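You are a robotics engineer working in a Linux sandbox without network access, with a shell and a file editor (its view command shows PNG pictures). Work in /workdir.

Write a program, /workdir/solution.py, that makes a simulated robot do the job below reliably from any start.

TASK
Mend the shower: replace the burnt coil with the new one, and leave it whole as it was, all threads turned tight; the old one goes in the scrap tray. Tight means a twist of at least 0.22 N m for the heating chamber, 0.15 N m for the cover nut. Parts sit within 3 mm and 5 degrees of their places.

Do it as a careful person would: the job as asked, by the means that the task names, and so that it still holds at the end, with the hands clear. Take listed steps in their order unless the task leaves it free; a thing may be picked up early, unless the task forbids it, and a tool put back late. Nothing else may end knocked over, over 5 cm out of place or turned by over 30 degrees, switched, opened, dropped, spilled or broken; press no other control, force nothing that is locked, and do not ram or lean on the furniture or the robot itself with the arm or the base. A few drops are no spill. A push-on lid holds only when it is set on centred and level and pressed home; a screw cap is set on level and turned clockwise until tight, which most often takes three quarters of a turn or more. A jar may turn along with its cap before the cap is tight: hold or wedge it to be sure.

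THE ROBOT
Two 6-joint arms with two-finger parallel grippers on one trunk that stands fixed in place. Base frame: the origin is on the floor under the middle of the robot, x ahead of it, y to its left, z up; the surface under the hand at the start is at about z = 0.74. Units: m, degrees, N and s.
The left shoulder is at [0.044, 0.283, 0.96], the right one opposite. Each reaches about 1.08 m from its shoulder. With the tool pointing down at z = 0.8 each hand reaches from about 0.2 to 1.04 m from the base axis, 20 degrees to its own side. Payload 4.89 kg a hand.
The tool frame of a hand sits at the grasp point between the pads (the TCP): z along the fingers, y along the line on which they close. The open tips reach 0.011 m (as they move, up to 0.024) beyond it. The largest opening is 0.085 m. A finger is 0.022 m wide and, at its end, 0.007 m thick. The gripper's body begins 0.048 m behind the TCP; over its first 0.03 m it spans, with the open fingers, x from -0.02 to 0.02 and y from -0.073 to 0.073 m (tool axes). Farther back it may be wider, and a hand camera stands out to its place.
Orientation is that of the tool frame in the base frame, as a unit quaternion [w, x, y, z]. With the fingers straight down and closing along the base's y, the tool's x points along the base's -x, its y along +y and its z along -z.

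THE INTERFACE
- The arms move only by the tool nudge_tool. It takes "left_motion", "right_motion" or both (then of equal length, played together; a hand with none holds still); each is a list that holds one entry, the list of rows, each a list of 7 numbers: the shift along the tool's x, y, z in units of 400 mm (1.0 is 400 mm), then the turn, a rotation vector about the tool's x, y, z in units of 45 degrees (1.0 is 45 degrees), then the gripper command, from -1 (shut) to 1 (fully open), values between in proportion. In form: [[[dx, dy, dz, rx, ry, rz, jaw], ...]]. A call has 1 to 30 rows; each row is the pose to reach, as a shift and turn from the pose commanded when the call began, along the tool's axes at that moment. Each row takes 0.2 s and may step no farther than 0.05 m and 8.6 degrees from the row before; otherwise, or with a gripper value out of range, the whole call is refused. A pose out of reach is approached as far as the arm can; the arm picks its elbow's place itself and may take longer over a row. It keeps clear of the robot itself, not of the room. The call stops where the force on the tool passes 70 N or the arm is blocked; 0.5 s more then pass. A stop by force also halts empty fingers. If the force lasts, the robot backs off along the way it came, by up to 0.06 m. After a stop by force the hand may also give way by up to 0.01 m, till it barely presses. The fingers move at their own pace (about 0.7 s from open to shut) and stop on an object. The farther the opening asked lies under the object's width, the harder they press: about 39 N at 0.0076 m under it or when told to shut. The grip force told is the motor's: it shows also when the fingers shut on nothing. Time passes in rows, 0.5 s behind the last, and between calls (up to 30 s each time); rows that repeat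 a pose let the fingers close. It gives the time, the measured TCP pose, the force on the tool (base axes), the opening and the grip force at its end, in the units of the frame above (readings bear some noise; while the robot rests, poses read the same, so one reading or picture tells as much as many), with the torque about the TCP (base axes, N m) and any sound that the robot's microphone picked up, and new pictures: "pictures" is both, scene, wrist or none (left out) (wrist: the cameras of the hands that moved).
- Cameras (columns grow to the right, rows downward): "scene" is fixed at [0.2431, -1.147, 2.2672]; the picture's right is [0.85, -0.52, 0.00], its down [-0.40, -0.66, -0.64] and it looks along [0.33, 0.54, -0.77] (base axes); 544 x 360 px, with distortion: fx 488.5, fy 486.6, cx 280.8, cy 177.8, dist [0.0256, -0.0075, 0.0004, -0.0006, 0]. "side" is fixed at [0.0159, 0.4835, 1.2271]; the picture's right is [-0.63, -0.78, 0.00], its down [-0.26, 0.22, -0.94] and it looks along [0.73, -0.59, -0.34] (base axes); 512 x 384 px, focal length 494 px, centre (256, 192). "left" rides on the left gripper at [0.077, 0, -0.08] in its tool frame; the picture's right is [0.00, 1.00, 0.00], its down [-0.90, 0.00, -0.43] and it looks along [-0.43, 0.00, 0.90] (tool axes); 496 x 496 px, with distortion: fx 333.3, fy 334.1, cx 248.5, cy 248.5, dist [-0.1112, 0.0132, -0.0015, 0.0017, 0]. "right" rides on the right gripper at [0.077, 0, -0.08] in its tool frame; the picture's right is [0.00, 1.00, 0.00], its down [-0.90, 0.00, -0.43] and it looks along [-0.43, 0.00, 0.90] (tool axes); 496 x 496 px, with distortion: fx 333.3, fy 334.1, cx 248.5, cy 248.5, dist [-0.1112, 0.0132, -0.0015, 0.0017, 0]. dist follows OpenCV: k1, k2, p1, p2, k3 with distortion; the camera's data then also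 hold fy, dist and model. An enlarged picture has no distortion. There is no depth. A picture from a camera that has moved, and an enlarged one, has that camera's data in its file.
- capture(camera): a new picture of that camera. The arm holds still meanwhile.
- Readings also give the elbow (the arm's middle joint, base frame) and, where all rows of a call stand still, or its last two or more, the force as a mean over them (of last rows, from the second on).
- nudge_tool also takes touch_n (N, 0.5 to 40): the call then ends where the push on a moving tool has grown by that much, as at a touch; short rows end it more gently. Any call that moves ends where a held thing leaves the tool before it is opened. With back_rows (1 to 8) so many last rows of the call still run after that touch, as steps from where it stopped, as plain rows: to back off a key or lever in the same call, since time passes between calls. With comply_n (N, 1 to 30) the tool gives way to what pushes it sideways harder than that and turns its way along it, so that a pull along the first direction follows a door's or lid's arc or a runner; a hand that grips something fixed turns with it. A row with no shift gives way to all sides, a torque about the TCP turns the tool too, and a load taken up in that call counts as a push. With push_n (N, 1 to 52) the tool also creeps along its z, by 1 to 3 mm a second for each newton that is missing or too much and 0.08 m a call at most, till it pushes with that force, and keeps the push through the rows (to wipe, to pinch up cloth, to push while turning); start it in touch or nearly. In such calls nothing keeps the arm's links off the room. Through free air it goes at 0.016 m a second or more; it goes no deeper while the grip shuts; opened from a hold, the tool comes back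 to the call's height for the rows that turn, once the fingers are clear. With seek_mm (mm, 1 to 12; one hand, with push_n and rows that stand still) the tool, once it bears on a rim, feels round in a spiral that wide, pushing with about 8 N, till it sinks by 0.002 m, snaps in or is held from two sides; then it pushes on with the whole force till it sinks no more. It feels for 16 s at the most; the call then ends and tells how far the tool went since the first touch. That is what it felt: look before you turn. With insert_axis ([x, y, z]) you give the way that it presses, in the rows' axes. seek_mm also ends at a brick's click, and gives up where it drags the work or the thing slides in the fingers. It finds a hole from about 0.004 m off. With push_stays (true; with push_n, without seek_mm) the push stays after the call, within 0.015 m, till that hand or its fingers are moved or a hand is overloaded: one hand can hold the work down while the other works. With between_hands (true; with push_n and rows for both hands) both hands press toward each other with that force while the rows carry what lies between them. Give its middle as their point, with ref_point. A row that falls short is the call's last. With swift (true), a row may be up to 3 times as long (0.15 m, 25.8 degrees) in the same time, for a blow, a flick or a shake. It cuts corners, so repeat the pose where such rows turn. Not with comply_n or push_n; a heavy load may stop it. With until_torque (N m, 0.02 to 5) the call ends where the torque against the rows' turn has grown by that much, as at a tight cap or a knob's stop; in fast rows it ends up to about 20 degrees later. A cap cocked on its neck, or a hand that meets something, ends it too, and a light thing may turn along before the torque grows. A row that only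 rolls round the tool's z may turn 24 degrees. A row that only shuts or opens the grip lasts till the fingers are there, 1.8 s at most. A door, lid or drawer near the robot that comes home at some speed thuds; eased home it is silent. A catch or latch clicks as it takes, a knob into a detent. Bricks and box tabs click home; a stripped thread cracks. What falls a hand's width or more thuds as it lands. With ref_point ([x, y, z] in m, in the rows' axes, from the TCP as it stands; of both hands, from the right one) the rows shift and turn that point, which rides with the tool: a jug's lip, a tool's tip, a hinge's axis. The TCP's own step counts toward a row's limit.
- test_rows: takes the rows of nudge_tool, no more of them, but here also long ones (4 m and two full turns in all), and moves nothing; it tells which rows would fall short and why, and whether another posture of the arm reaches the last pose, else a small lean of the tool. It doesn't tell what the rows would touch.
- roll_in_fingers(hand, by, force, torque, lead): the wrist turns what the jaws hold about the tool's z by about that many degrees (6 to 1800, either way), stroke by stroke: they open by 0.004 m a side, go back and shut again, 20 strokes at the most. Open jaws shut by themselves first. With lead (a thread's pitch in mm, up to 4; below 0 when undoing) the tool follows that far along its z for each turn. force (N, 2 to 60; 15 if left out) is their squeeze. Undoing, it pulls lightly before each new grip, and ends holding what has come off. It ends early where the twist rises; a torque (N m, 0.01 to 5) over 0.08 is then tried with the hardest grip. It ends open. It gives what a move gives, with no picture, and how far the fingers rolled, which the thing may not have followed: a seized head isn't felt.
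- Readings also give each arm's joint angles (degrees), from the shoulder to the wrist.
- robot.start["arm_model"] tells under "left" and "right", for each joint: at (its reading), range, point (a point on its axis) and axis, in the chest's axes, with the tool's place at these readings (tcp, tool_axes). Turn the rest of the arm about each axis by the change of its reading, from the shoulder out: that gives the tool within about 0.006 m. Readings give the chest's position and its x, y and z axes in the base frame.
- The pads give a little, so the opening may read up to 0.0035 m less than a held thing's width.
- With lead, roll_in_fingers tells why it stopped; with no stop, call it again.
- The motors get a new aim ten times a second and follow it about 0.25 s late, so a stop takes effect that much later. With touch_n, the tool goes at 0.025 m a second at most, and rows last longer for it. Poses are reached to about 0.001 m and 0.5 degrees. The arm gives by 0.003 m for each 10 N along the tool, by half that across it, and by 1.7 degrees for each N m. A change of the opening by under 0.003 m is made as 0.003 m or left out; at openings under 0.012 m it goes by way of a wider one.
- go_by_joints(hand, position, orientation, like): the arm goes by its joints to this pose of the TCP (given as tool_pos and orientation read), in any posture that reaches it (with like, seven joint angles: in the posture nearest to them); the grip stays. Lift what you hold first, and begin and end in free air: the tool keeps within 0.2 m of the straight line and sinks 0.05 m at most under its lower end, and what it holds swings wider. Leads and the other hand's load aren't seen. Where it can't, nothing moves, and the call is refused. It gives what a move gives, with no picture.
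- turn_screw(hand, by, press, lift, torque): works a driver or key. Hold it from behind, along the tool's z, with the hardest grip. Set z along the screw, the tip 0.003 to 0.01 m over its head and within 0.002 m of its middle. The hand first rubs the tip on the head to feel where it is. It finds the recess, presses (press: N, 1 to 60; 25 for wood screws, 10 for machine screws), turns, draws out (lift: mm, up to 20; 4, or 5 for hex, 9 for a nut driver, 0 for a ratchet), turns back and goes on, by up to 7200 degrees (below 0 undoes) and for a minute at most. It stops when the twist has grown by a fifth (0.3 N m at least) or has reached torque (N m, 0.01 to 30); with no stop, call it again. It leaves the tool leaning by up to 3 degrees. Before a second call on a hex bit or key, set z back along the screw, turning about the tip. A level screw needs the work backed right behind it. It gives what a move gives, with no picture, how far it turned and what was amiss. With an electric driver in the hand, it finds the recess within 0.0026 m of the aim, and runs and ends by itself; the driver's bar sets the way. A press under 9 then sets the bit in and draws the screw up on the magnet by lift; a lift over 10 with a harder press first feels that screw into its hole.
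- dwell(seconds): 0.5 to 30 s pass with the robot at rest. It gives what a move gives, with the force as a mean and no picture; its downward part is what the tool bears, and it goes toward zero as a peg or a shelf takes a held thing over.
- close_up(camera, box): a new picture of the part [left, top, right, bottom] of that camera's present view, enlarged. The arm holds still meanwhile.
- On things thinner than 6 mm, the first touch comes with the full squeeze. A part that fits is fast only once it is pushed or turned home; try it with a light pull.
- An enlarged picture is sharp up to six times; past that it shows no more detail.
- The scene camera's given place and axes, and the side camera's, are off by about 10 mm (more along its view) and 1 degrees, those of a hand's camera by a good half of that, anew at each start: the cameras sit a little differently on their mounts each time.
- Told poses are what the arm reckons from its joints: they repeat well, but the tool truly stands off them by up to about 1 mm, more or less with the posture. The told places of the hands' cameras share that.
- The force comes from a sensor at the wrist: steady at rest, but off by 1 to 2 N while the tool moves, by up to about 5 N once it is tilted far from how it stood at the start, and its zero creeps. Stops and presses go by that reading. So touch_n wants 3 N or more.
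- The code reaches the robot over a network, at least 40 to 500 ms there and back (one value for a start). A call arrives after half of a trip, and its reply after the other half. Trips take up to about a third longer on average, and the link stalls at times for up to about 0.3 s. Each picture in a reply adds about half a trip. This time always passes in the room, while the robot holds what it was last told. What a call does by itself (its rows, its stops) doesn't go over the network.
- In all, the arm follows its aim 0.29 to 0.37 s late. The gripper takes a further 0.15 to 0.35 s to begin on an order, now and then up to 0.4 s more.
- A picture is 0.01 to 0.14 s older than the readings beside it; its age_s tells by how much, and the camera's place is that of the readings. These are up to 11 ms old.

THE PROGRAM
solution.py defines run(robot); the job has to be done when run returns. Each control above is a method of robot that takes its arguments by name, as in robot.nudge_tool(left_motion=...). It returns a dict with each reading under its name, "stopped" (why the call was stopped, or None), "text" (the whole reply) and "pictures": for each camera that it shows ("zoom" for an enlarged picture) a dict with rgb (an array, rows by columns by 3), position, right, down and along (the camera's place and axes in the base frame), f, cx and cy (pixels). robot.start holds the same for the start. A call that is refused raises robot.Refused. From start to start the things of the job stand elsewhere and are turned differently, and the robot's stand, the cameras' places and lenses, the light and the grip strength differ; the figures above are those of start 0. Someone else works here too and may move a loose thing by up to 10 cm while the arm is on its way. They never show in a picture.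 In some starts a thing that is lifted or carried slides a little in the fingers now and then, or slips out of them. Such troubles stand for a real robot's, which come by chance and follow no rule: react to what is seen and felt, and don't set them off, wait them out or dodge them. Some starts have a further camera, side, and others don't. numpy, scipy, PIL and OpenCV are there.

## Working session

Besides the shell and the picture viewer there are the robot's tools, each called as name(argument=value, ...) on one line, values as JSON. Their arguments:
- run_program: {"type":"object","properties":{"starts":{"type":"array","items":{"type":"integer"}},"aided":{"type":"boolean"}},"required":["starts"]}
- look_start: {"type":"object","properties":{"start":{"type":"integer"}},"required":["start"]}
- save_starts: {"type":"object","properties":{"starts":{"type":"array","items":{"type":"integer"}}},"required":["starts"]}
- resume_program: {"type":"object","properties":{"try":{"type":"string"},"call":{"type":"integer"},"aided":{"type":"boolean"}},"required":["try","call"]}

Start 0 reads:
time_s: 0.0
left_tool_pos: [0.5531, 0.2264, 1.1913]
left_orientation: [-0.001, 0.0, 1.0, 0.001]
left_ft_force: [-0.1, -0.1, 0.0]
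left_ft_torque: [0.01, -0.02, 0.0]
left_gripper_width: 0.0853
left_gripper_force: 0.1
left_joint angles: [6.8, 3.2, 0.0, 79.6, 82.7, 90.1, 6.8]
left_elbow: [0.0831, 0.41, 1.384]
right_tool_pos: [0.4901, -0.2708, 1.1782]
right_orientation: [-0.001, -0.001, 1.0, 0.0]
right_ft_force: [-0.1, -0.1, 0.0]
right_ft_torque: [0.01, 0.0, 0.01]
right_gripper_width: 0.0853
right_gripper_force: 0.1
right_joint angles: [2.0, -7.3, 0.0, 91.7, 84.2, 90.0, 1.9]
right_elbow: [0.0048, -0.4152, 1.382]
chest position: [-0.0001, 0.0, 0.9599]
chest axes: [[1.0, 0.0, 0.0], [0.0, 1.0, 0.0], [0.0, 0.0, 1.0]]
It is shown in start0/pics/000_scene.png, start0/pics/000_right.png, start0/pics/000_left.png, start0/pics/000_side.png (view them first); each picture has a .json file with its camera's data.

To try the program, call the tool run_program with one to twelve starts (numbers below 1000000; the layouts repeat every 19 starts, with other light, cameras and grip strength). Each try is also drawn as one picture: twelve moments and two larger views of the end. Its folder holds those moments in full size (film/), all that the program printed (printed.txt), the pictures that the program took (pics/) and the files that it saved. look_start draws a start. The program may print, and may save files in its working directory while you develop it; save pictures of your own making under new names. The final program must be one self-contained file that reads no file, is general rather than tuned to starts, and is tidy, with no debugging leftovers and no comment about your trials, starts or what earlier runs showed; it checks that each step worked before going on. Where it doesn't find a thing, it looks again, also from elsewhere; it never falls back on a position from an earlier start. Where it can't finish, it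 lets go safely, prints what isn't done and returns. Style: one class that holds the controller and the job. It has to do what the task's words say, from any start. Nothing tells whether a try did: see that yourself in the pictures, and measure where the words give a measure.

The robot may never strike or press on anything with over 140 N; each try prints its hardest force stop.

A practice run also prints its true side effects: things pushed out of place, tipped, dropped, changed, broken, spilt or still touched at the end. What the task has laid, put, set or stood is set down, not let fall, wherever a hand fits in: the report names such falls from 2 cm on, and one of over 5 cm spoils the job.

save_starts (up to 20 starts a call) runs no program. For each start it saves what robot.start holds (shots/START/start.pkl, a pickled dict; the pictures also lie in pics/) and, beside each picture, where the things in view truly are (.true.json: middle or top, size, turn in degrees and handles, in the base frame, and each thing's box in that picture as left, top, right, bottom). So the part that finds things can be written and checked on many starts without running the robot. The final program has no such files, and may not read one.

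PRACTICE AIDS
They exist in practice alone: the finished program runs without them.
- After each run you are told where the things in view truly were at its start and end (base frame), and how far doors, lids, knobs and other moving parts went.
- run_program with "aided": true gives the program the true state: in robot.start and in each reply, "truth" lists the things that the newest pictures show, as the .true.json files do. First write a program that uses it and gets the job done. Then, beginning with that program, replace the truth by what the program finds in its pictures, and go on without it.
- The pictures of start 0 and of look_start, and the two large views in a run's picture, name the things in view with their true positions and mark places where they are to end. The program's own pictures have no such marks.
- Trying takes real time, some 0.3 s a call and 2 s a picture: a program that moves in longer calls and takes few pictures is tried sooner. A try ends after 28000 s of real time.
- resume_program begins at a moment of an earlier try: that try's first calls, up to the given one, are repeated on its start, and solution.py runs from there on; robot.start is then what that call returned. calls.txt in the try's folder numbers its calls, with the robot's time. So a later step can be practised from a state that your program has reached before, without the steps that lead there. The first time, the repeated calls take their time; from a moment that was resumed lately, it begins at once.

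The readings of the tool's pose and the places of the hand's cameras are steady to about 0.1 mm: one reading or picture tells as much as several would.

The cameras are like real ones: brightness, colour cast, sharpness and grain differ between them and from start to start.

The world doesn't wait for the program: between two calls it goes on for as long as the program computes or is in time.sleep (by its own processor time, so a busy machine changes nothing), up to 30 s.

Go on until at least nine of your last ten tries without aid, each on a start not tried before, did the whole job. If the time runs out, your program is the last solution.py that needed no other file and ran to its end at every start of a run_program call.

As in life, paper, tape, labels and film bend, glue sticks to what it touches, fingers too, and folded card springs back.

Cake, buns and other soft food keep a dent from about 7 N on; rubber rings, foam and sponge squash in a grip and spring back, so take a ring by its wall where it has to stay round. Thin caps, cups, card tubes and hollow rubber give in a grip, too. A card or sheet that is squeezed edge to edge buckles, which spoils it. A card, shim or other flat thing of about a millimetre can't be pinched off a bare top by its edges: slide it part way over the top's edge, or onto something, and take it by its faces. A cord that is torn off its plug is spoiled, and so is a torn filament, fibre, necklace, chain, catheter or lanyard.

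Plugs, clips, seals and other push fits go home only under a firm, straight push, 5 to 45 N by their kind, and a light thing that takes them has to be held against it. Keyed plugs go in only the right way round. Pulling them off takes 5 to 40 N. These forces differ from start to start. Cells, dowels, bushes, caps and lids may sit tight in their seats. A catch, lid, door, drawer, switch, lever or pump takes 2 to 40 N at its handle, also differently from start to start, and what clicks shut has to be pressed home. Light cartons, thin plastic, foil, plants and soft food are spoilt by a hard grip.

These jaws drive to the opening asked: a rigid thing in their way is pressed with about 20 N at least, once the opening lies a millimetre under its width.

```bash
cd /workdir; ls -laR . | head -50; nproc; free -g; python3 -c "import numpy, scipy, cv2, PIL; print(numpy.__version__, scipy.__version__, cv2.__version__, PIL.__version__)"
```

```text
.:
total 16
drwxr-xr-x  4 agent agent 4096 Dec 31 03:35 .
drwxr-xr-x 22 root  root  4096 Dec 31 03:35 ..
drwxr-xr-x  2 agent agent 4096 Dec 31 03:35 pics
drwxr-xr-x  3 agent agent 4096 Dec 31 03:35 start0

./pics:
total 8
drwxr-xr-x 2 agent agent 4096 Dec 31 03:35 .
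drwxr-xr-x 4 agent agent 4096 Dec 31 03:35 ..

./start0:
total 12
drwxr-xr-x 3 agent agent 4096 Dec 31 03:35 .
drwxr-xr-x 4 agent agent 4096 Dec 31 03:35 ..
drwxr-xr-x 2 agent agent 4096 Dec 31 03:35 pics

./start0/pics:
total 1112
drwxr-xr-x 2 agent agent   4096 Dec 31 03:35 .
drwxr-xr-x 3 agent agent   4096 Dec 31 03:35 ..
-rw-r--r-- 1 agent agent    274 Jan  1  1970 000_left.json
-rw-r--r-- 1 agent agent 247856 Jan  1  1970 000_left.png
-rw-r--r-- 1 agent agent    276 Jan  1  1970 000_right.json
-rw-r--r-- 1 agent agent 286234 Jan  1  1970 000_right.png
-rw-r--r-- 1 agent agent    277 Jan  1  1970 000_scene.json
-rw-r--r-- 1 agent agent 303707 Jan  1  1970 000_scene.png
-rw-r--r-- 1 agent agent    197 Jan  1  1970 000_side.json
-rw-r--r-- 1 agent agent 269808 Jan  1  1970 000_side.png
2
               total        used        free      shared  buff/cache   available
Mem:               3           0           3           0           0           3
Swap:              0           0           0
2.3.5 1.16.1 4.12.0 12.3.0
```

View /workdir/start0/pics/000_scene.png

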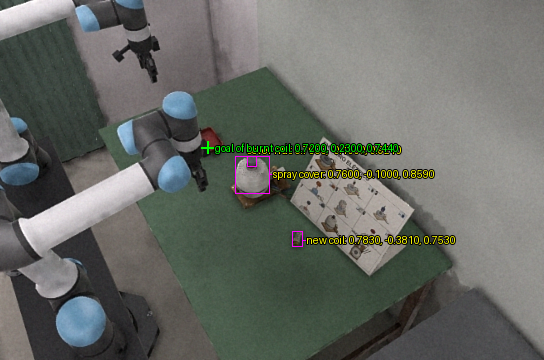

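View /workdir/start0/pics/000_right.png

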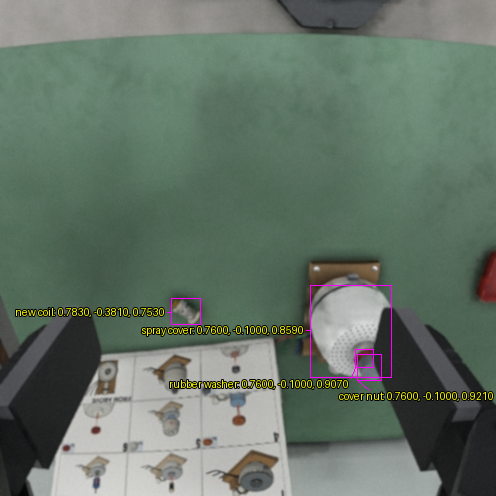

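View /workdir/start0/pics/000_left.png

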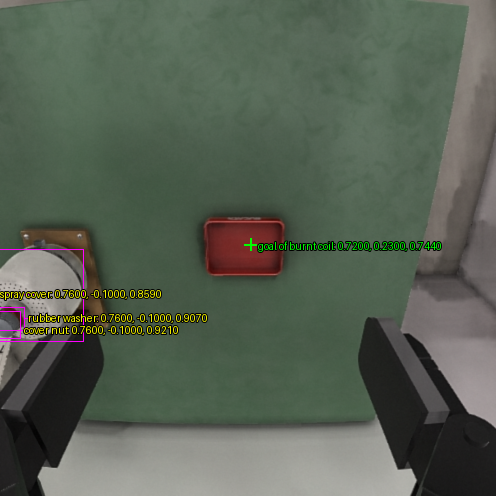

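View /workdir/start0/pics/000_side.png

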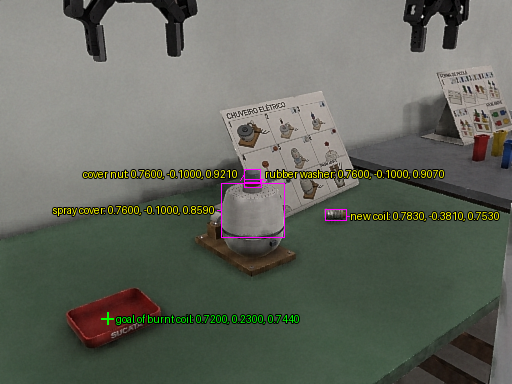

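save_starts(starts=[0,1,2,3,4,5,6,7,8,9,10,11,12,13,14,15,16,17,18])

```text
shots/0: start.pkl, pics/000_scene.true.json, pics/000_right.true.json, pics/000_left.true.json, pics/000_side.true.json
shots/1: start.pkl, pics/000_scene.true.json, pics/000_right.true.json, pics/000_left.true.json, pics/000_side.true.json
shots/2: start.pkl, pics/000_scene.true.json, pics/000_right.true.json, pics/000_left.true.json, pics/000_side.true.json
shots/3: start.pkl, pics/000_scene.true.json, pics/000_right.true.json, pics/000_left.true.json, pics/000_side.true.json
shots/4: start.pkl, pics/000_scene.true.json, pics/000_right.true.json, pics/000_left.true.json, pics/000_side.true.json
shots/5: start.pkl, pics/000_scene.true.json, pics/000_right.true.json, pics/000_left.true.json, pics/000_side.true.json
shots/6: start.pkl, pics/000_scene.true.json, pics/000_right.true.json, pics/000_left.true.json, pics/000_side.true.json
shots/7: start.pkl, pics/000_scene.true.json, pics/000_right.true.json, pics/000_left.true.json, pics/000_side.true.json
shots/8: start.pkl, pics/000_scene.true.json, pics/000_right.true.json, pics/000_left.true.json, pics/000_side.true.json
shots/9: start.pkl, pics/000_scene.true.json, pics/000_right.true.json, pics/000_left.true.json, pics/000_side.true.json
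shots/10: start.pkl, pics/000_scene.true.json, pics/000_right.true.json, pics/000_left.true.json, pics/000_side.true.json
shots/11: start.pkl, pics/000_scene.true.json, pics/000_right.true.json, pics/000_left.true.json, pics/000_side.true.json
shots/12: start.pkl, pics/000_scene.true.json, pics/000_right.true.json, pics/000_left.true.json, pics/000_side.true.json
shots/13: start.pkl, pics/000_scene.true.json, pics/000_right.true.json, pics/000_left.true.json, pics/000_side.true.json
shots/14: start.pkl, pics/000_scene.true.json, pics/000_right.true.json, pics/000_left.true.json, pics/000_side.true.json
shots/15: start.pkl, pics/000_scene.true.json, pics/000_right.true.json, pics/000_left.true.json, pics/000_side.true.json
shots/16: start.pkl, pics/000_scene.true.json, pics/000_right.true.json, pics/000_left.true.json, pics/000_side.true.json
shots/17: start.pkl, pics/000_scene.true.json, pics/000_right.true.json, pics/000_left.true.json, pics/000_side.true.json
shots/18: start.pkl, pics/000_scene.true.json, pics/000_right.true.json, pics/000_left.true.json, pics/000_side.true.json
```

```bash
cd /workdir; cat start0/pics/*.json; ls -R shots | head -40
```

```text
{"position": [0.4777, 0.2262, 1.2704], "right": [0.0009, 1.0, 0.0033], "down": [0.9029, -0.0022, 0.4298], "along": [0.4298, 0.0026, -0.9029], "f": 333.3, "cx": 248.5, "cy": 248.5, "fy": 334.1, "dist": [-0.1112, 0.0132, -0.0015, 0.0017, 0], "model": "radial", "age_s": 0.041}{"position": [0.4127, -0.2712, 1.2588], "right": [-0.0006, 1.0, 0.0015], "down": [0.9035, -0.0001, 0.4286], "along": [0.4286, 0.0016, -0.9035], "f": 333.3, "cx": 248.5, "cy": 248.5, "fy": 334.1, "dist": [-0.1112, 0.0132, -0.0015, 0.0017, 0], "model": "radial", "age_s": 0.041}{"position": [0.2431, -1.147, 2.2672], "right": [0.8522, -0.5233, 0.0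], "down": [-0.4039, -0.6578, -0.6358], "along": [0.3327, 0.5418, -0.7719], "f": 488.5, "cx": 280.8, "cy": 177.8, "fy": 486.6, "dist": [0.0256, -0.0075, 0.0004, -0.0006, 0], "model": "radial", "age_s": 0.056}{"position": [0.0159, 0.4835, 1.2271], "right": [-0.6311, -0.7757, 0.0], "down": [-0.2647, 0.2153, -0.94], "along": [0.7292, -0.5932, -0.3412], "f": 494.1, "cx": 256.0, "cy": 192.0, "age_s": 0.038}shots:
0
1
10
11
12
13
14
15
16
17
18
2
3
4
5
6
7
8
9

shots/0:
pics
start.pkl

shots/0/pics:
000_left.json
000_left.png
000_left.true.json
000_right.json
000_right.png
000_right.true.json
000_scene.json
000_scene.png
000_scene.true.json
000_side.json
000_side.png
000_side.true.json

shots/1:
```

```bash
cd /workdir; for c in scene right left side; do echo $c; cat shots/0/pics/000_$c.true.json; echo; done; python3 -c "
import pickle
d=pickle.load(open('shots/0/start.pkl','rb'))
for k,v in d.items():
    if k=='pictures':
        for c,p in v.items(): print(c,{a:(b if a!='rgb' else b.shape) for a,b in p.items()})
    else: print(k,repr(v))
"
```

```text
scene
{"time_s": 0.0, "things": [{"name": "spray cover", "centre": [0.76, -0.1, 0.859], "size": [0.13, 0.127, 0.088], "yaw": -90.0, "tilt": 0, "foot_top_z": [0.816, 0.903], "box": [235, 156, 269, 193]}, {"name": "rubber washer", "centre": [0.76, -0.1, 0.907], "size": [0.035, 0.035, 0.008], "yaw": -90.0, "tilt": 0, "foot_top_z": [0.903, 0.911]}, {"name": "new coil", "centre": [0.783, -0.381, 0.753], "size": [0.027, 0.027, 0.051], "yaw": -135.0, "tilt": 90, "foot_top_z": [0.74, 0.767], "box": [292, 231, 302, 246]}, {"name": "cover nut", "centre": [0.76, -0.1, 0.921], "size": [0.032, 0.032, 0.02], "yaw": -90.0, "tilt": 0, "foot_top_z": [0.911, 0.931], "box": [247, 156, 256, 166]}, {"name": "shower scrap", "top": [0.72, 0.23, 0.744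], "size": [0.124, 0.094], "yaw": -90.0}]}
right
{"time_s": 0.0, "things": [{"name": "spray cover", "centre": [0.76, -0.1, 0.859], "size": [0.13, 0.127, 0.088], "yaw": -90.0, "tilt": 0, "foot_top_z": [0.816, 0.903], "box": [310, 285, 391, 377]}, {"name": "rubber washer", "centre": [0.76, -0.1, 0.907], "size": [0.035, 0.035, 0.008], "yaw": -90.0, "tilt": 0, "foot_top_z": [0.903, 0.911], "box": [355, 349, 373, 367]}, {"name": "new coil", "centre": [0.783, -0.381, 0.753], "size": [0.027, 0.027, 0.051], "yaw": -135.0, "tilt": 90, "foot_top_z": [0.74, 0.767], "box": [171, 298, 200, 324]}, {"name": "cover nut", "centre": [0.76, -0.1, 0.921], "size": [0.032, 0.032, 0.02], "yaw": -90.0, "tilt": 0, "foot_top_z": [0.911, 0.931], "box": [357, 354, 381, 380]}, {"name": "shower scrap", "top": [0.72, 0.23, 0.744], "size": [0.124, 0.094], "yaw": -90.0}]}
left
{"time_s": 0.0, "things": [{"name": "spray cover", "centre": [0.76, -0.1, 0.859], "size": [0.13, 0.127, 0.088], "yaw": -90.0, "tilt": 0, "foot_top_z": [0.816, 0.903], "box": [-16, 249, 83, 341]}, {"name": "rubber washer", "centre": [0.76, -0.1, 0.907], "size": [0.035, 0.035, 0.008], "yaw": -90.0, "tilt": 0, "foot_top_z": [0.903, 0.911], "box": [-2, 307, 24, 330]}, {"name": "new coil", "centre": [0.783, -0.381, 0.753], "size": [0.027, 0.027, 0.051], "yaw": -135.0, "tilt": 90, "foot_top_z": [0.74, 0.767]}, {"name": "cover nut", "centre": [0.76, -0.1, 0.921], "size": [0.032, 0.032, 0.02], "yaw": -90.0, "tilt": 0, "foot_top_z": [0.911, 0.931], "box": [-10, 311, 20, 338]}, {"name": "shower scrap", "top": [0.72, 0.23, 0.744], "size": [0.124, 0.094], "yaw": -90.0}]}
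side
{"time_s": 0.0, "things": [{"name": "spray cover", "centre": [0.76, -0.1, 0.859], "size": [0.13, 0.127, 0.088], "yaw": -90.0, "tilt": 0, "foot_top_z": [0.816, 0.903], "box": [221, 183, 284, 237]}, {"name": "rubber washer", "centre": [0.76, -0.1, 0.907], "size": [0.035, 0.035, 0.008], "yaw": -90.0, "tilt": 0, "foot_top_z": [0.903, 0.911], "box": [244, 179, 261, 187]}, {"name": "new coil", "centre": [0.783, -0.381, 0.753], "size": [0.027, 0.027, 0.051], "yaw": -135.0, "tilt": 90, "foot_top_z": [0.74, 0.767], "box": [325, 209, 346, 220]}, {"name": "cover nut", "centre": [0.76, -0.1, 0.921], "size": [0.032, 0.032, 0.02], "yaw": -90.0, "tilt": 0, "foot_top_z": [0.911, 0.931], "box": [244, 169, 260, 182]}, {"name": "shower scrap", "top": [0.72, 0.23, 0.744], "size": [0.124, 0.094], "yaw": -90.0}]}
stopped None
text 'time_s: 0.0\nleft_tool_pos: [0.5531, 0.2264, 1.1913]\nleft_orientation: [-0.001, 0.0, 1.0, 0.001]\nleft_ft_force: [-0.1, -0.1, 0.0]\nleft_ft_torque: [0.01, -0.02, 0.0]\nleft_gripper_width: 0.0853\nleft_gripper_force: 0.1\nleft_joint angles: [6.8, 3.2, 0.0, 79.6, 82.7, 90.1, 6.8]\nleft_elbow: [0.0831, 0.41, 1.384]\nright_tool_pos: [0.4901, -0.2708, 1.1782]\nright_orientation: [-0.001, -0.001, 1.0, 0.0]\nright_ft_force: [-0.1, -0.1, 0.0]\nright_ft_torque: [0.01, 0.0, 0.01]\nright_gripper_width: 0.0853\nright_gripper_force: 0.1\nright_joint angles: [2.0, -7.3, 0.0, 91.7, 84.2, 90.0, 1.9]\nright_elbow: [0.0048, -0.4152, 1.382]\nchest position: [-0.0001, 0.0, 0.9599]\nchest axes: [[1.0, 0.0, 0.0], [0.0, 1.0, 0.0], [0.0, 0.0, 1.0]]'
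time_s 0.0
left_tool_pos [0.5531, 0.2264, 1.1913]
left_orientation [-0.001, 0.0, 1.0, 0.001]
left_ft_force [-0.1, -0.1, 0.0]
left_ft_torque [0.01, -0.02, 0.0]
left_gripper_width 0.0853
left_gripper_force 0.1
left_joint angles [6.8, 3.2, 0.0, 79.6, 82.7, 90.1, 6.8]
left_elbow [0.0831, 0.41, 1.384]
right_tool_pos [0.4901, -0.2708, 1.1782]
right_orientation [-0.001, -0.001, 1.0, 0.0]
right_ft_force [-0.1, -0.1, 0.0]
right_ft_torque [0.01, 0.0, 0.01]
right_gripper_width 0.0853
right_gripper_force 0.1
right_joint angles [2.0, -7.3, 0.0, 91.7, 84.2, 90.0, 1.9]
right_elbow [0.0048, -0.4152, 1.382]
chest position [-0.0001, 0.0, 0.9599]
chest axes [[1.0, 0.0, 0.0], [0.0, 1.0, 0.0], [0.0, 0.0, 1.0]]
scene {'position': array([ 0.2431, -1.147 ,  2.2672]), 'right': array([ 0.8522, -0.5233,  0.    ]), 'down': array([-0.4039, -0.6578, -0.6358]), 'along': array([ 0.3327,  0.5418, -0.7719]), 'f': 488.5, 'cx': 280.8, 'cy': 177.8, 'fy': 486.6, 'dist': array([ 0.0256, -0.0075,  0.0004, -0.0006,  0.    ]), 'model': 'radial', 'age_s': 0.056, 'rgb': (360, 544, 3)}
right {'position': array([ 0.4127, -0.2712,  1.2588]), 'right': array([-6.0e-04,  1.0e+00,  1.5e-03]), 'down': array([ 9.035e-01, -1.000e-04,  4.286e-01]), 'along': array([ 0.4286,  0.0016, -0.9035]), 'f': 333.3, 'cx': 248.5, 'cy': 248.5, 'fy': 334.1, 'dist': array([-0.1112,  0.0132, -0.0015,  0.0017,  0.    ]), 'model': 'radial', 'age_s': 0.041, 'rgb': (496, 496, 3)}
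left {'position': array([0.4777, 0.2262, 1.2704]), 'right': array([9.0e-04, 1.0e+00, 3.3e-03]), 'down': array([ 0.9029, -0.0022,  0.4298]), 'along': array([ 0.4298,  0.0026, -0.9029]), 'f': 333.3, 'cx': 248.5, 'cy': 248.5, 'fy': 334.1, 'dist': array([-0.1112,  0.0132, -0.0015,  0.0017,  0.    ]), 'model': 'radial', 'age_s': 0.041, 'rgb': (496, 496, 3)}
side {'position': array([0.0159, 0.4835, 1.2271]), 'right': array([-0.6311, -0.7757,  0.    ]), 'down': array([-0.2647,  0.2153, -0.94  ]), 'along': array([ 0.7292, -0.5932, -0.3412]), 'f': 494.1, 'cx': 256.0, 'cy': 192.0, 'age_s': 0.038, 'rgb': (384, 512, 3)}
arm_model {'left': {'at': [6.81, 3.25, 0.01, 79.56, 82.74, 90.09, 6.8], 'range': [[-170.0, 170.0], [-95.0, 112.0], [0.0, 0.0], [2.0, 164.0], [-66.0, 273.0], [-170.0, 170.0], [-175.0, 175.0]], 'point': [[0.06, 0.42, 0.0], [0.0436, 0.283, 0.0], [0.0436, 0.283, 0.0], [0.0831, 0.4102, 0.4243], [0.4693, 0.3641, 0.4734], [0.4542, 0.238, 0.4734], [0.5534, 0.2263, 0.3732]], 'axis': [[0.0, 0.0, -1.0], [0.1185, 0.993, 0.0], [0.0, 0.0, 0.0], [0.1185, 0.993, 0.0], [-0.1185, -0.993, 0.0], [0.993, -0.1185, -0.0012], [0.001, -0.0018, 1.0]], 'slides': [False, False, False, False, False, False, False], 'tcp': [0.5533, 0.2266, 0.2312], 'tool_axes': [[-1.0, 0.0, 0.001], [0.0, 1.0, 0.0018], [-0.001, 0.0018, -1.0]]}, 'right': {'at': [2.01, -7.35, 0.0, 91.66, 84.18, 90.0, 1.93], 'range': [[-170.0, 170.0], [-95.0, 112.0], [0.0, 0.0], [2.0, 164.0], [-66.0, 273.0], [-170.0, 170.0], [-175.0, 175.0]], 'point': [[0.06, -0.42, 0.0], [0.0552, -0.2821, 0.0], [0.0552, -0.2821, 0.0], [0.0054, -0.4149, 0.4215], [0.3953, -0.4013, 0.4604], [0.3908, -0.2743, 0.4604], [0.4905, -0.2708, 0.3601]], 'axis': [[0.0, 0.0, 1.0], [-0.035, 0.9994, 0.0], [0.0, 0.0, 0.0], [-0.035, 0.9994, 0.0], [0.035, -0.9994, 0.0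], [-0.9994, -0.035, 0.0023], [-0.0023, 0.0, -1.0]], 'slides': [False, False, False, False, False, False, False], 'tcp': [0.4902, -0.2708, 0.2181], 'tool_axes': [[-1.0, -0.0013, 0.0023], [-0.0013, 1.0, 0.0], [-0.0023, 0.0, -1.0]]}}
```

```bash
cd /workdir; mkdir -p dev; cat > dev/summ.py <<'E'
import pickle, json, glob, numpy as np
from PIL import Image
for s in range(19):
    d=pickle.load(open(f'shots/{s}/start.pkl','rb'))
    th={}
    for f in glob.glob(f'shots/{s}/pics/*.true.json'):
        for t in json.load(open(f))['things']: th[t['name']]=t
    print(s, list(d['pictures']), d['left_tool_pos'], d['right_tool_pos'], d['chest position'], d['left_orientation'], d['right_orientation'])
    for n,t in th.items(): print('    ',n,t.get('centre',t.get('top')),t['size'],t['yaw'],t.get('tilt'),t.get('foot_top_z'))
for cam in ['scene','right','left','side']:
    ims=[]
    for s in range(19):
        d=pickle.load(open(f'shots/{s}/start.pkl','rb'))
        if cam in d['pictures']: ims.append(Image.fromarray(d['pictures'][cam]['rgb']))
    w,h=ims[0].size
    W=Image.new('RGB',(w*5,h*4))
    for i,m in enumerate(ims): W.paste(m,((i%5)*w,(i//5)*h))
    W=W.resize((2000,int(2000*W.size[1]/W.size[0])))
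    W.save(f'dev/all_{cam}.png')
E
python3 dev/summ.py
```

```text
0 ['scene', 'right', 'left', 'side'] [0.5531, 0.2264, 1.1913] [0.4901, -0.2708, 1.1782] [-0.0001, 0.0, 0.9599] [-0.001, 0.0, 1.0, 0.001] [-0.001, -0.001, 1.0, 0.0]
     spray cover [0.76, -0.1, 0.859] [0.13, 0.127, 0.088] -90.0 0 [0.816, 0.903]
     rubber washer [0.76, -0.1, 0.907] [0.035, 0.035, 0.008] -90.0 0 [0.903, 0.911]
     new coil [0.783, -0.381, 0.753] [0.027, 0.027, 0.051] -135.0 90 [0.74, 0.767]
     cover nut [0.76, -0.1, 0.921] [0.032, 0.032, 0.02] -90.0 0 [0.911, 0.931]
     shower scrap [0.72, 0.23, 0.744] [0.124, 0.094] -90.0 None None
1 ['scene', 'right', 'left', 'side'] [0.4657, 0.0906, 1.1851] [0.6144, -0.391, 1.1541] [-0.0001, -0.0, 0.9599] [0.0, 0.0, 1.0, 0.0] [0.001, 0.0, 1.0, -0.001]
     spray cover [0.91, -0.2, 0.859] [0.13, 0.127, 0.088] -90.0 0 [0.816, 0.903]
     rubber washer [0.91, -0.2, 0.907] [0.035, 0.035, 0.008] -90.0 0 [0.903, 0.911]
     new coil [0.771, -0.262, 0.753] [0.027, 0.027, 0.051] 98.0 90 [0.74, 0.767]
     cover nut [0.91, -0.2, 0.921] [0.032, 0.032, 0.02] -90.0 0 [0.911, 0.931]
     shower scrap [0.87, 0.13, 0.744] [0.124, 0.094] -90.0 None None
2 ['scene', 'right', 'left', 'side'] [0.5412, 0.1459, 1.1406] [0.6139, -0.3258, 1.1391] [0.0001, 0.0001, 0.9599] [0.0, 0.0, 1.0, 0.0] [-0.001, 0.0, 1.0, 0.0]
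     spray cover [0.91, -0.2, 0.859] [0.13, 0.127, 0.088] -90.0 0 [0.816, 0.903]
     rubber washer [0.91, -0.2, 0.907] [0.035, 0.035, 0.008] -90.0 0 [0.903, 0.911]
     new coil [0.821, -0.222, 0.753] [0.027, 0.027, 0.051] -100.0 90 [0.74, 0.767]
     cover nut [0.91, -0.2, 0.921] [0.032, 0.032, 0.02] -90.0 0 [0.911, 0.931]
     shower scrap [0.87, 0.13, 0.744] [0.124, 0.094] -90.0 None None
3 ['scene', 'right', 'left', 'side'] [0.3831, 0.0627, 1.2045] [0.5242, -0.3097, 1.1176] [0.0001, -0.0001, 0.96] [0.001, 0.0, 1.0, 0.0] [0.0, 0.0, 1.0, 0.0]
     spray cover [0.86, -0.2, 0.859] [0.13, 0.127, 0.088] -90.0 0 [0.816, 0.903]
     rubber washer [0.86, -0.2, 0.907] [0.035, 0.035, 0.008] -90.0 0 [0.903, 0.911]
     new coil [0.688, -0.209, 0.753] [0.027, 0.027, 0.051] -68.0 90 [0.74, 0.767]
     cover nut [0.86, -0.2, 0.921] [0.032, 0.032, 0.02] -90.0 0 [0.911, 0.931]
     shower scrap [0.82, 0.13, 0.744] [0.124, 0.094] -90.0 None None
4 ['scene', 'right', 'left', 'side'] [0.5482, 0.1191, 1.1086] [0.5351, -0.3204, 1.1208] [-0.0, 0.0, 0.9601] [0.0, -0.001, 1.0, -0.002] [0.0, 0.0, 1.0, 0.0]
     spray cover [0.86, -0.15, 0.859] [0.13, 0.127, 0.088] -90.0 0 [0.816, 0.903]
     rubber washer [0.86, -0.15, 0.907] [0.035, 0.035, 0.008] -90.0 0 [0.903, 0.911]
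     new coil [0.939, -0.348, 0.753] [0.027, 0.027, 0.051] -30.0 90 [0.74, 0.767]
     cover nut [0.86, -0.15, 0.921] [0.032, 0.032, 0.02] -90.0 0 [0.911, 0.931]
     shower scrap [0.82, 0.18, 0.744] [0.124, 0.094] -90.0 None None
5 ['scene', 'right', 'left', 'side'] [0.5406, 0.1497, 1.1175] [0.4989, -0.2556, 1.1777] [0.0, -0.0, 0.9601] [0.001, 0.001, 1.0, 0.0] [0.0, 0.001, 1.0, 0.0]
     spray cover [0.86, -0.1, 0.859] [0.13, 0.127, 0.088] -90.0 0 [0.816, 0.903]
     rubber washer [0.86, -0.1, 0.907] [0.035, 0.035, 0.008] -90.0 0 [0.903, 0.911]
     new coil [0.876, -0.263, 0.753] [0.027, 0.027, 0.051] 96.0 90 [0.74, 0.767]
     cover nut [0.86, -0.1, 0.921] [0.032, 0.032, 0.02] -90.0 0 [0.911, 0.931]
     shower scrap [0.82, 0.23, 0.744] [0.124, 0.094] -90.0 None None
6 ['scene', 'right', 'left', 'side'] [0.5865, 0.2622, 1.1524] [0.4995, -0.2549, 1.1904] [0.0, 0.0002, 0.96] [0.0, -0.001, 1.0, -0.001] [0.0, 0.001, 1.0, 0.0]
     spray cover [0.76, -0.1, 0.859] [0.13, 0.127, 0.088] -90.0 0 [0.816, 0.903]
     rubber washer [0.76, -0.1, 0.907] [0.035, 0.035, 0.008] -90.0 0 [0.903, 0.911]
     new coil [0.58, -0.415, 0.753] [0.027, 0.027, 0.051] 63.0 90 [0.74, 0.767]
     cover nut [0.76, -0.1, 0.921] [0.032, 0.032, 0.02] -90.0 0 [0.911, 0.931]
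     shower scrap [0.72, 0.23, 0.744] [0.124, 0.094] -90.0 None None
     scrap tray [0.72, 0.23, 0.751] [0.13, 0.1, 0.022] -90.0 0 [0.74, 0.762]
7 ['scene', 'right', 'left', 'side'] [0.4726, 0.0309, 1.1701] [0.5722, -0.5109, 1.1967] [0.0001, -0.0001, 0.9601] [-0.001, 0.0, 1.0, 0.001] [0.0, 0.001, 1.0, 0.0]
     spray cover [0.81, -0.25, 0.859] [0.13, 0.127, 0.088] -90.0 0 [0.816, 0.903]
     rubber washer [0.81, -0.25, 0.907] [0.035, 0.035, 0.008] -90.0 0 [0.903, 0.911]
     new coil [0.702, -0.303, 0.753] [0.027, 0.027, 0.051] 82.0 90 [0.74, 0.767]
     cover nut [0.81, -0.25, 0.921] [0.032, 0.032, 0.02] -90.0 0 [0.911, 0.931]
     shower scrap [0.77, 0.08, 0.744] [0.124, 0.094] -90.0 None None
8 ['scene', 'right', 'left', 'side'] [0.462, 0.1089, 1.1923] [0.4606, -0.3196, 1.2039] [-0.0001, -0.0001, 0.9599] [0.0, 0.0, 1.0, 0.0] [0.0, 0.0, 1.0, 0.0]
     spray cover [0.76, -0.2, 0.859] [0.13, 0.127, 0.088] -90.0 0 [0.816, 0.903]
     rubber washer [0.76, -0.2, 0.907] [0.035, 0.035, 0.008] -90.0 0 [0.903, 0.911]
     new coil [0.631, -0.481, 0.753] [0.027, 0.027, 0.051] -8.0 90 [0.74, 0.767]
     cover nut [0.76, -0.2, 0.921] [0.032, 0.032, 0.02] -90.0 0 [0.911, 0.931]
     shower scrap [0.72, 0.13, 0.744] [0.124, 0.094] -90.0 None None
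9 ['scene', 'right', 'left', 'side'] [0.5504, 0.1049, 1.1329] [0.4958, -0.2605, 1.1366] [-0.0, -0.0, 0.9604] [0.0, 0.0, 1.0, 0.0] [0.001, 0.0, 1.0, 0.001]
     spray cover [0.81, -0.2, 0.859] [0.13, 0.127, 0.088] -90.0 0 [0.816, 0.903]
     rubber washer [0.81, -0.2, 0.907] [0.035, 0.035, 0.008] -90.0 0 [0.903, 0.911]
     new coil [0.832, -0.395, 0.753] [0.027, 0.027, 0.051] 128.0 90 [0.74, 0.767]
     cover nut [0.81, -0.2, 0.921] [0.032, 0.032, 0.02] -90.0 0 [0.911, 0.931]
     shower scrap [0.77, 0.13, 0.744] [0.124, 0.094] -90.0 None None
     scrap tray [0.77, 0.13, 0.751] [0.13, 0.1, 0.022] -90.0 0 [0.74, 0.762]
10 ['scene', 'right', 'left', 'side'] [0.5345, 0.1691, 1.1623] [0.4679, -0.3085, 1.1519] [-0.0002, -0.0, 0.9599] [0.0, 0.0, 1.0, 0.0] [0.0, 0.0, 1.0, 0.0]
     spray cover [0.86, -0.2, 0.859] [0.13, 0.127, 0.088] -90.0 0 [0.816, 0.903]
     rubber washer [0.86, -0.2, 0.907] [0.035, 0.035, 0.008] -90.0 0 [0.903, 0.911]
     new coil [0.879, -0.359, 0.753] [0.027, 0.027, 0.051] -3.0 90 [0.74, 0.767]
     cover nut [0.86, -0.2, 0.921] [0.032, 0.032, 0.02] -90.0 0 [0.911, 0.931]
     shower scrap [0.82, 0.13, 0.744] [0.124, 0.094] -90.0 None None
11 ['scene', 'right', 'left', 'side'] [0.6056, 0.1736, 1.1105] [0.5201, -0.2076, 1.1083] [-0.0001, -0.0002, 0.96] [0.0, 0.0, 1.0, 0.0] [0.0, 0.0, 1.0, 0.001]
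     spray cover [0.81, -0.1, 0.859] [0.13, 0.127, 0.088] -90.0 0 [0.816, 0.903]
     rubber washer [0.81, -0.1, 0.907] [0.035, 0.035, 0.008] -90.0 0 [0.903, 0.911]
     new coil [0.758, -0.313, 0.753] [0.027, 0.027, 0.051] 80.0 90 [0.74, 0.767]
     cover nut [0.81, -0.1, 0.921] [0.032, 0.032, 0.02] -90.0 0 [0.911, 0.931]
     shower scrap [0.77, 0.23, 0.744] [0.124, 0.094] -90.0 None None
     scrap tray [0.77, 0.23, 0.751] [0.13, 0.1, 0.022] -90.0 0 [0.74, 0.762]
12 ['scene', 'right', 'left', 'side'] [0.471, 0.0544, 1.1542] [0.5409, -0.3135, 1.1984] [0.0001, 0.0001, 0.9602] [0.0, 0.0, 1.0, 0.0] [0.0, 0.0, 1.0, 0.0]
     spray cover [0.76, -0.2, 0.859] [0.13, 0.127, 0.088] -90.0 0 [0.816, 0.903]
     rubber washer [0.76, -0.2, 0.907] [0.035, 0.035, 0.008] -90.0 0 [0.903, 0.911]
     new coil [0.744, -0.423, 0.753] [0.027, 0.027, 0.051] -131.0 90 [0.74, 0.767]
     cover nut [0.76, -0.2, 0.921] [0.032, 0.032, 0.02] -90.0 0 [0.911, 0.931]
     shower scrap [0.72, 0.13, 0.744] [0.124, 0.094] -90.0 None None
13 ['scene', 'right', 'left', 'side'] [0.5186, 0.2138, 1.1724] [0.5956, -0.2661, 1.1032] [-0.0001, 0.0003, 0.9601] [0.001, 0.0, 1.0, 0.0] [0.0, 0.0, 1.0, 0.0]
     spray cover [0.81, -0.1, 0.859] [0.13, 0.127, 0.088] -90.0 0 [0.816, 0.903]
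     rubber washer [0.81, -0.1, 0.907] [0.035, 0.035, 0.008] -90.0 0 [0.903, 0.911]
     new coil [0.661, -0.391, 0.753] [0.027, 0.027, 0.051] -34.0 90 [0.74, 0.767]
     cover nut [0.81, -0.1, 0.921] [0.032, 0.032, 0.02] -90.0 0 [0.911, 0.931]
     shower scrap [0.77, 0.23, 0.744] [0.124, 0.094] -90.0 None None
14 ['scene', 'right', 'left', 'side'] [0.5381, 0.1586, 1.1494] [0.4808, -0.2883, 1.1943] [-0.0, 0.0001, 0.9601] [0.0, -0.001, 1.0, -0.001] [0.0, -0.001, 1.0, 0.0]
     spray cover [0.91, -0.2, 0.859] [0.13, 0.127, 0.088] -90.0 0 [0.816, 0.903]
     rubber washer [0.91, -0.2, 0.907] [0.035, 0.035, 0.008] -90.0 0 [0.903, 0.911]
     new coil [0.913, -0.537, 0.753] [0.027, 0.027, 0.051] -12.0 90 [0.74, 0.767]
     cover nut [0.91, -0.2, 0.921] [0.032, 0.032, 0.02] -90.0 0 [0.911, 0.931]
     shower scrap [0.87, 0.13, 0.744] [0.124, 0.094] -90.0 None None
15 ['scene', 'right', 'left', 'side'] [0.5365, 0.1625, 1.1519] [0.5103, -0.2313, 1.1841] [-0.0, 0.0001, 0.96] [0.0, 0.0, 1.0, 0.0] [0.0, 0.001, 1.0, 0.001]
     spray cover [0.81, -0.15, 0.859] [0.13, 0.127, 0.088] -90.0 0 [0.816, 0.903]
     rubber washer [0.81, -0.15, 0.907] [0.035, 0.035, 0.008] -90.0 0 [0.903, 0.911]
     new coil [0.8, -0.45, 0.753] [0.027, 0.027, 0.051] -172.0 90 [0.74, 0.767]
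     cover nut [0.81, -0.15, 0.921] [0.032, 0.032, 0.02] -90.0 0 [0.911, 0.931]
     shower scrap [0.77, 0.18, 0.744] [0.124, 0.094] -90.0 None None
16 ['scene', 'right', 'left', 'side'] [0.5184, 0.2122, 1.1519] [0.5008, -0.2512, 1.1332] [-0.0001, -0.0001, 0.96] [-0.001, 0.0, 1.0, 0.0] [0.0, 0.001, 1.0, 0.001]
     spray cover [0.86, -0.1, 0.859] [0.13, 0.127, 0.088] -90.0 0 [0.816, 0.903]
     rubber washer [0.86, -0.1, 0.907] [0.035, 0.035, 0.008] -90.0 0 [0.903, 0.911]
     new coil [0.832, -0.392, 0.753] [0.027, 0.027, 0.051] -133.0 90 [0.74, 0.767]
     cover nut [0.86, -0.1, 0.921] [0.032, 0.032, 0.02] -90.0 0 [0.911, 0.931]
     shower scrap [0.82, 0.23, 0.744] [0.124, 0.094] -90.0 None None
17 ['scene', 'right', 'left', 'side'] [0.541, 0.1471, 1.1598] [0.5124, -0.3597, 1.1598] [0.0, -0.0002, 0.96] [0.0, 0.0, 1.0, 0.0] [-0.001, 0.001, 1.0, 0.0]
     spray cover [0.86, -0.2, 0.859] [0.13, 0.127, 0.088] -90.0 0 [0.816, 0.903]
     rubber washer [0.86, -0.2, 0.907] [0.035, 0.035, 0.008] -90.0 0 [0.903, 0.911]
     new coil [0.788, -0.39, 0.753] [0.027, 0.027, 0.051] -51.0 90 [0.74, 0.767]
     cover nut [0.86, -0.2, 0.921] [0.032, 0.032, 0.02] -90.0 0 [0.911, 0.931]
     shower scrap [0.82, 0.13, 0.744] [0.124, 0.094] -90.0 None None
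18 ['scene', 'right', 'left', 'side'] [0.5343, 0.1687, 1.1408] [0.4916, -0.2689, 1.173] [0.0, -0.0001, 0.9599] [0.0, 0.0, 1.0, 0.0] [0.0, 0.0, 1.0, 0.0]
     spray cover [0.76, -0.15, 0.859] [0.13, 0.127, 0.088] -90.0 0 [0.816, 0.903]
     rubber washer [0.76, -0.15, 0.907] [0.035, 0.035, 0.008] -90.0 0 [0.903, 0.911]
     new coil [0.753, -0.27, 0.753] [0.027, 0.027, 0.051] 62.0 90 [0.74, 0.767]
     cover nut [0.76, -0.15, 0.921] [0.032, 0.032, 0.02] -90.0 0 [0.911, 0.931]
     shower scrap [0.72, 0.18, 0.744] [0.124, 0.094] -90.0 None None
     scrap tray [0.72, 0.18, 0.751] [0.13, 0.1, 0.022] -90.0 0 [0.74, 0.762]
```

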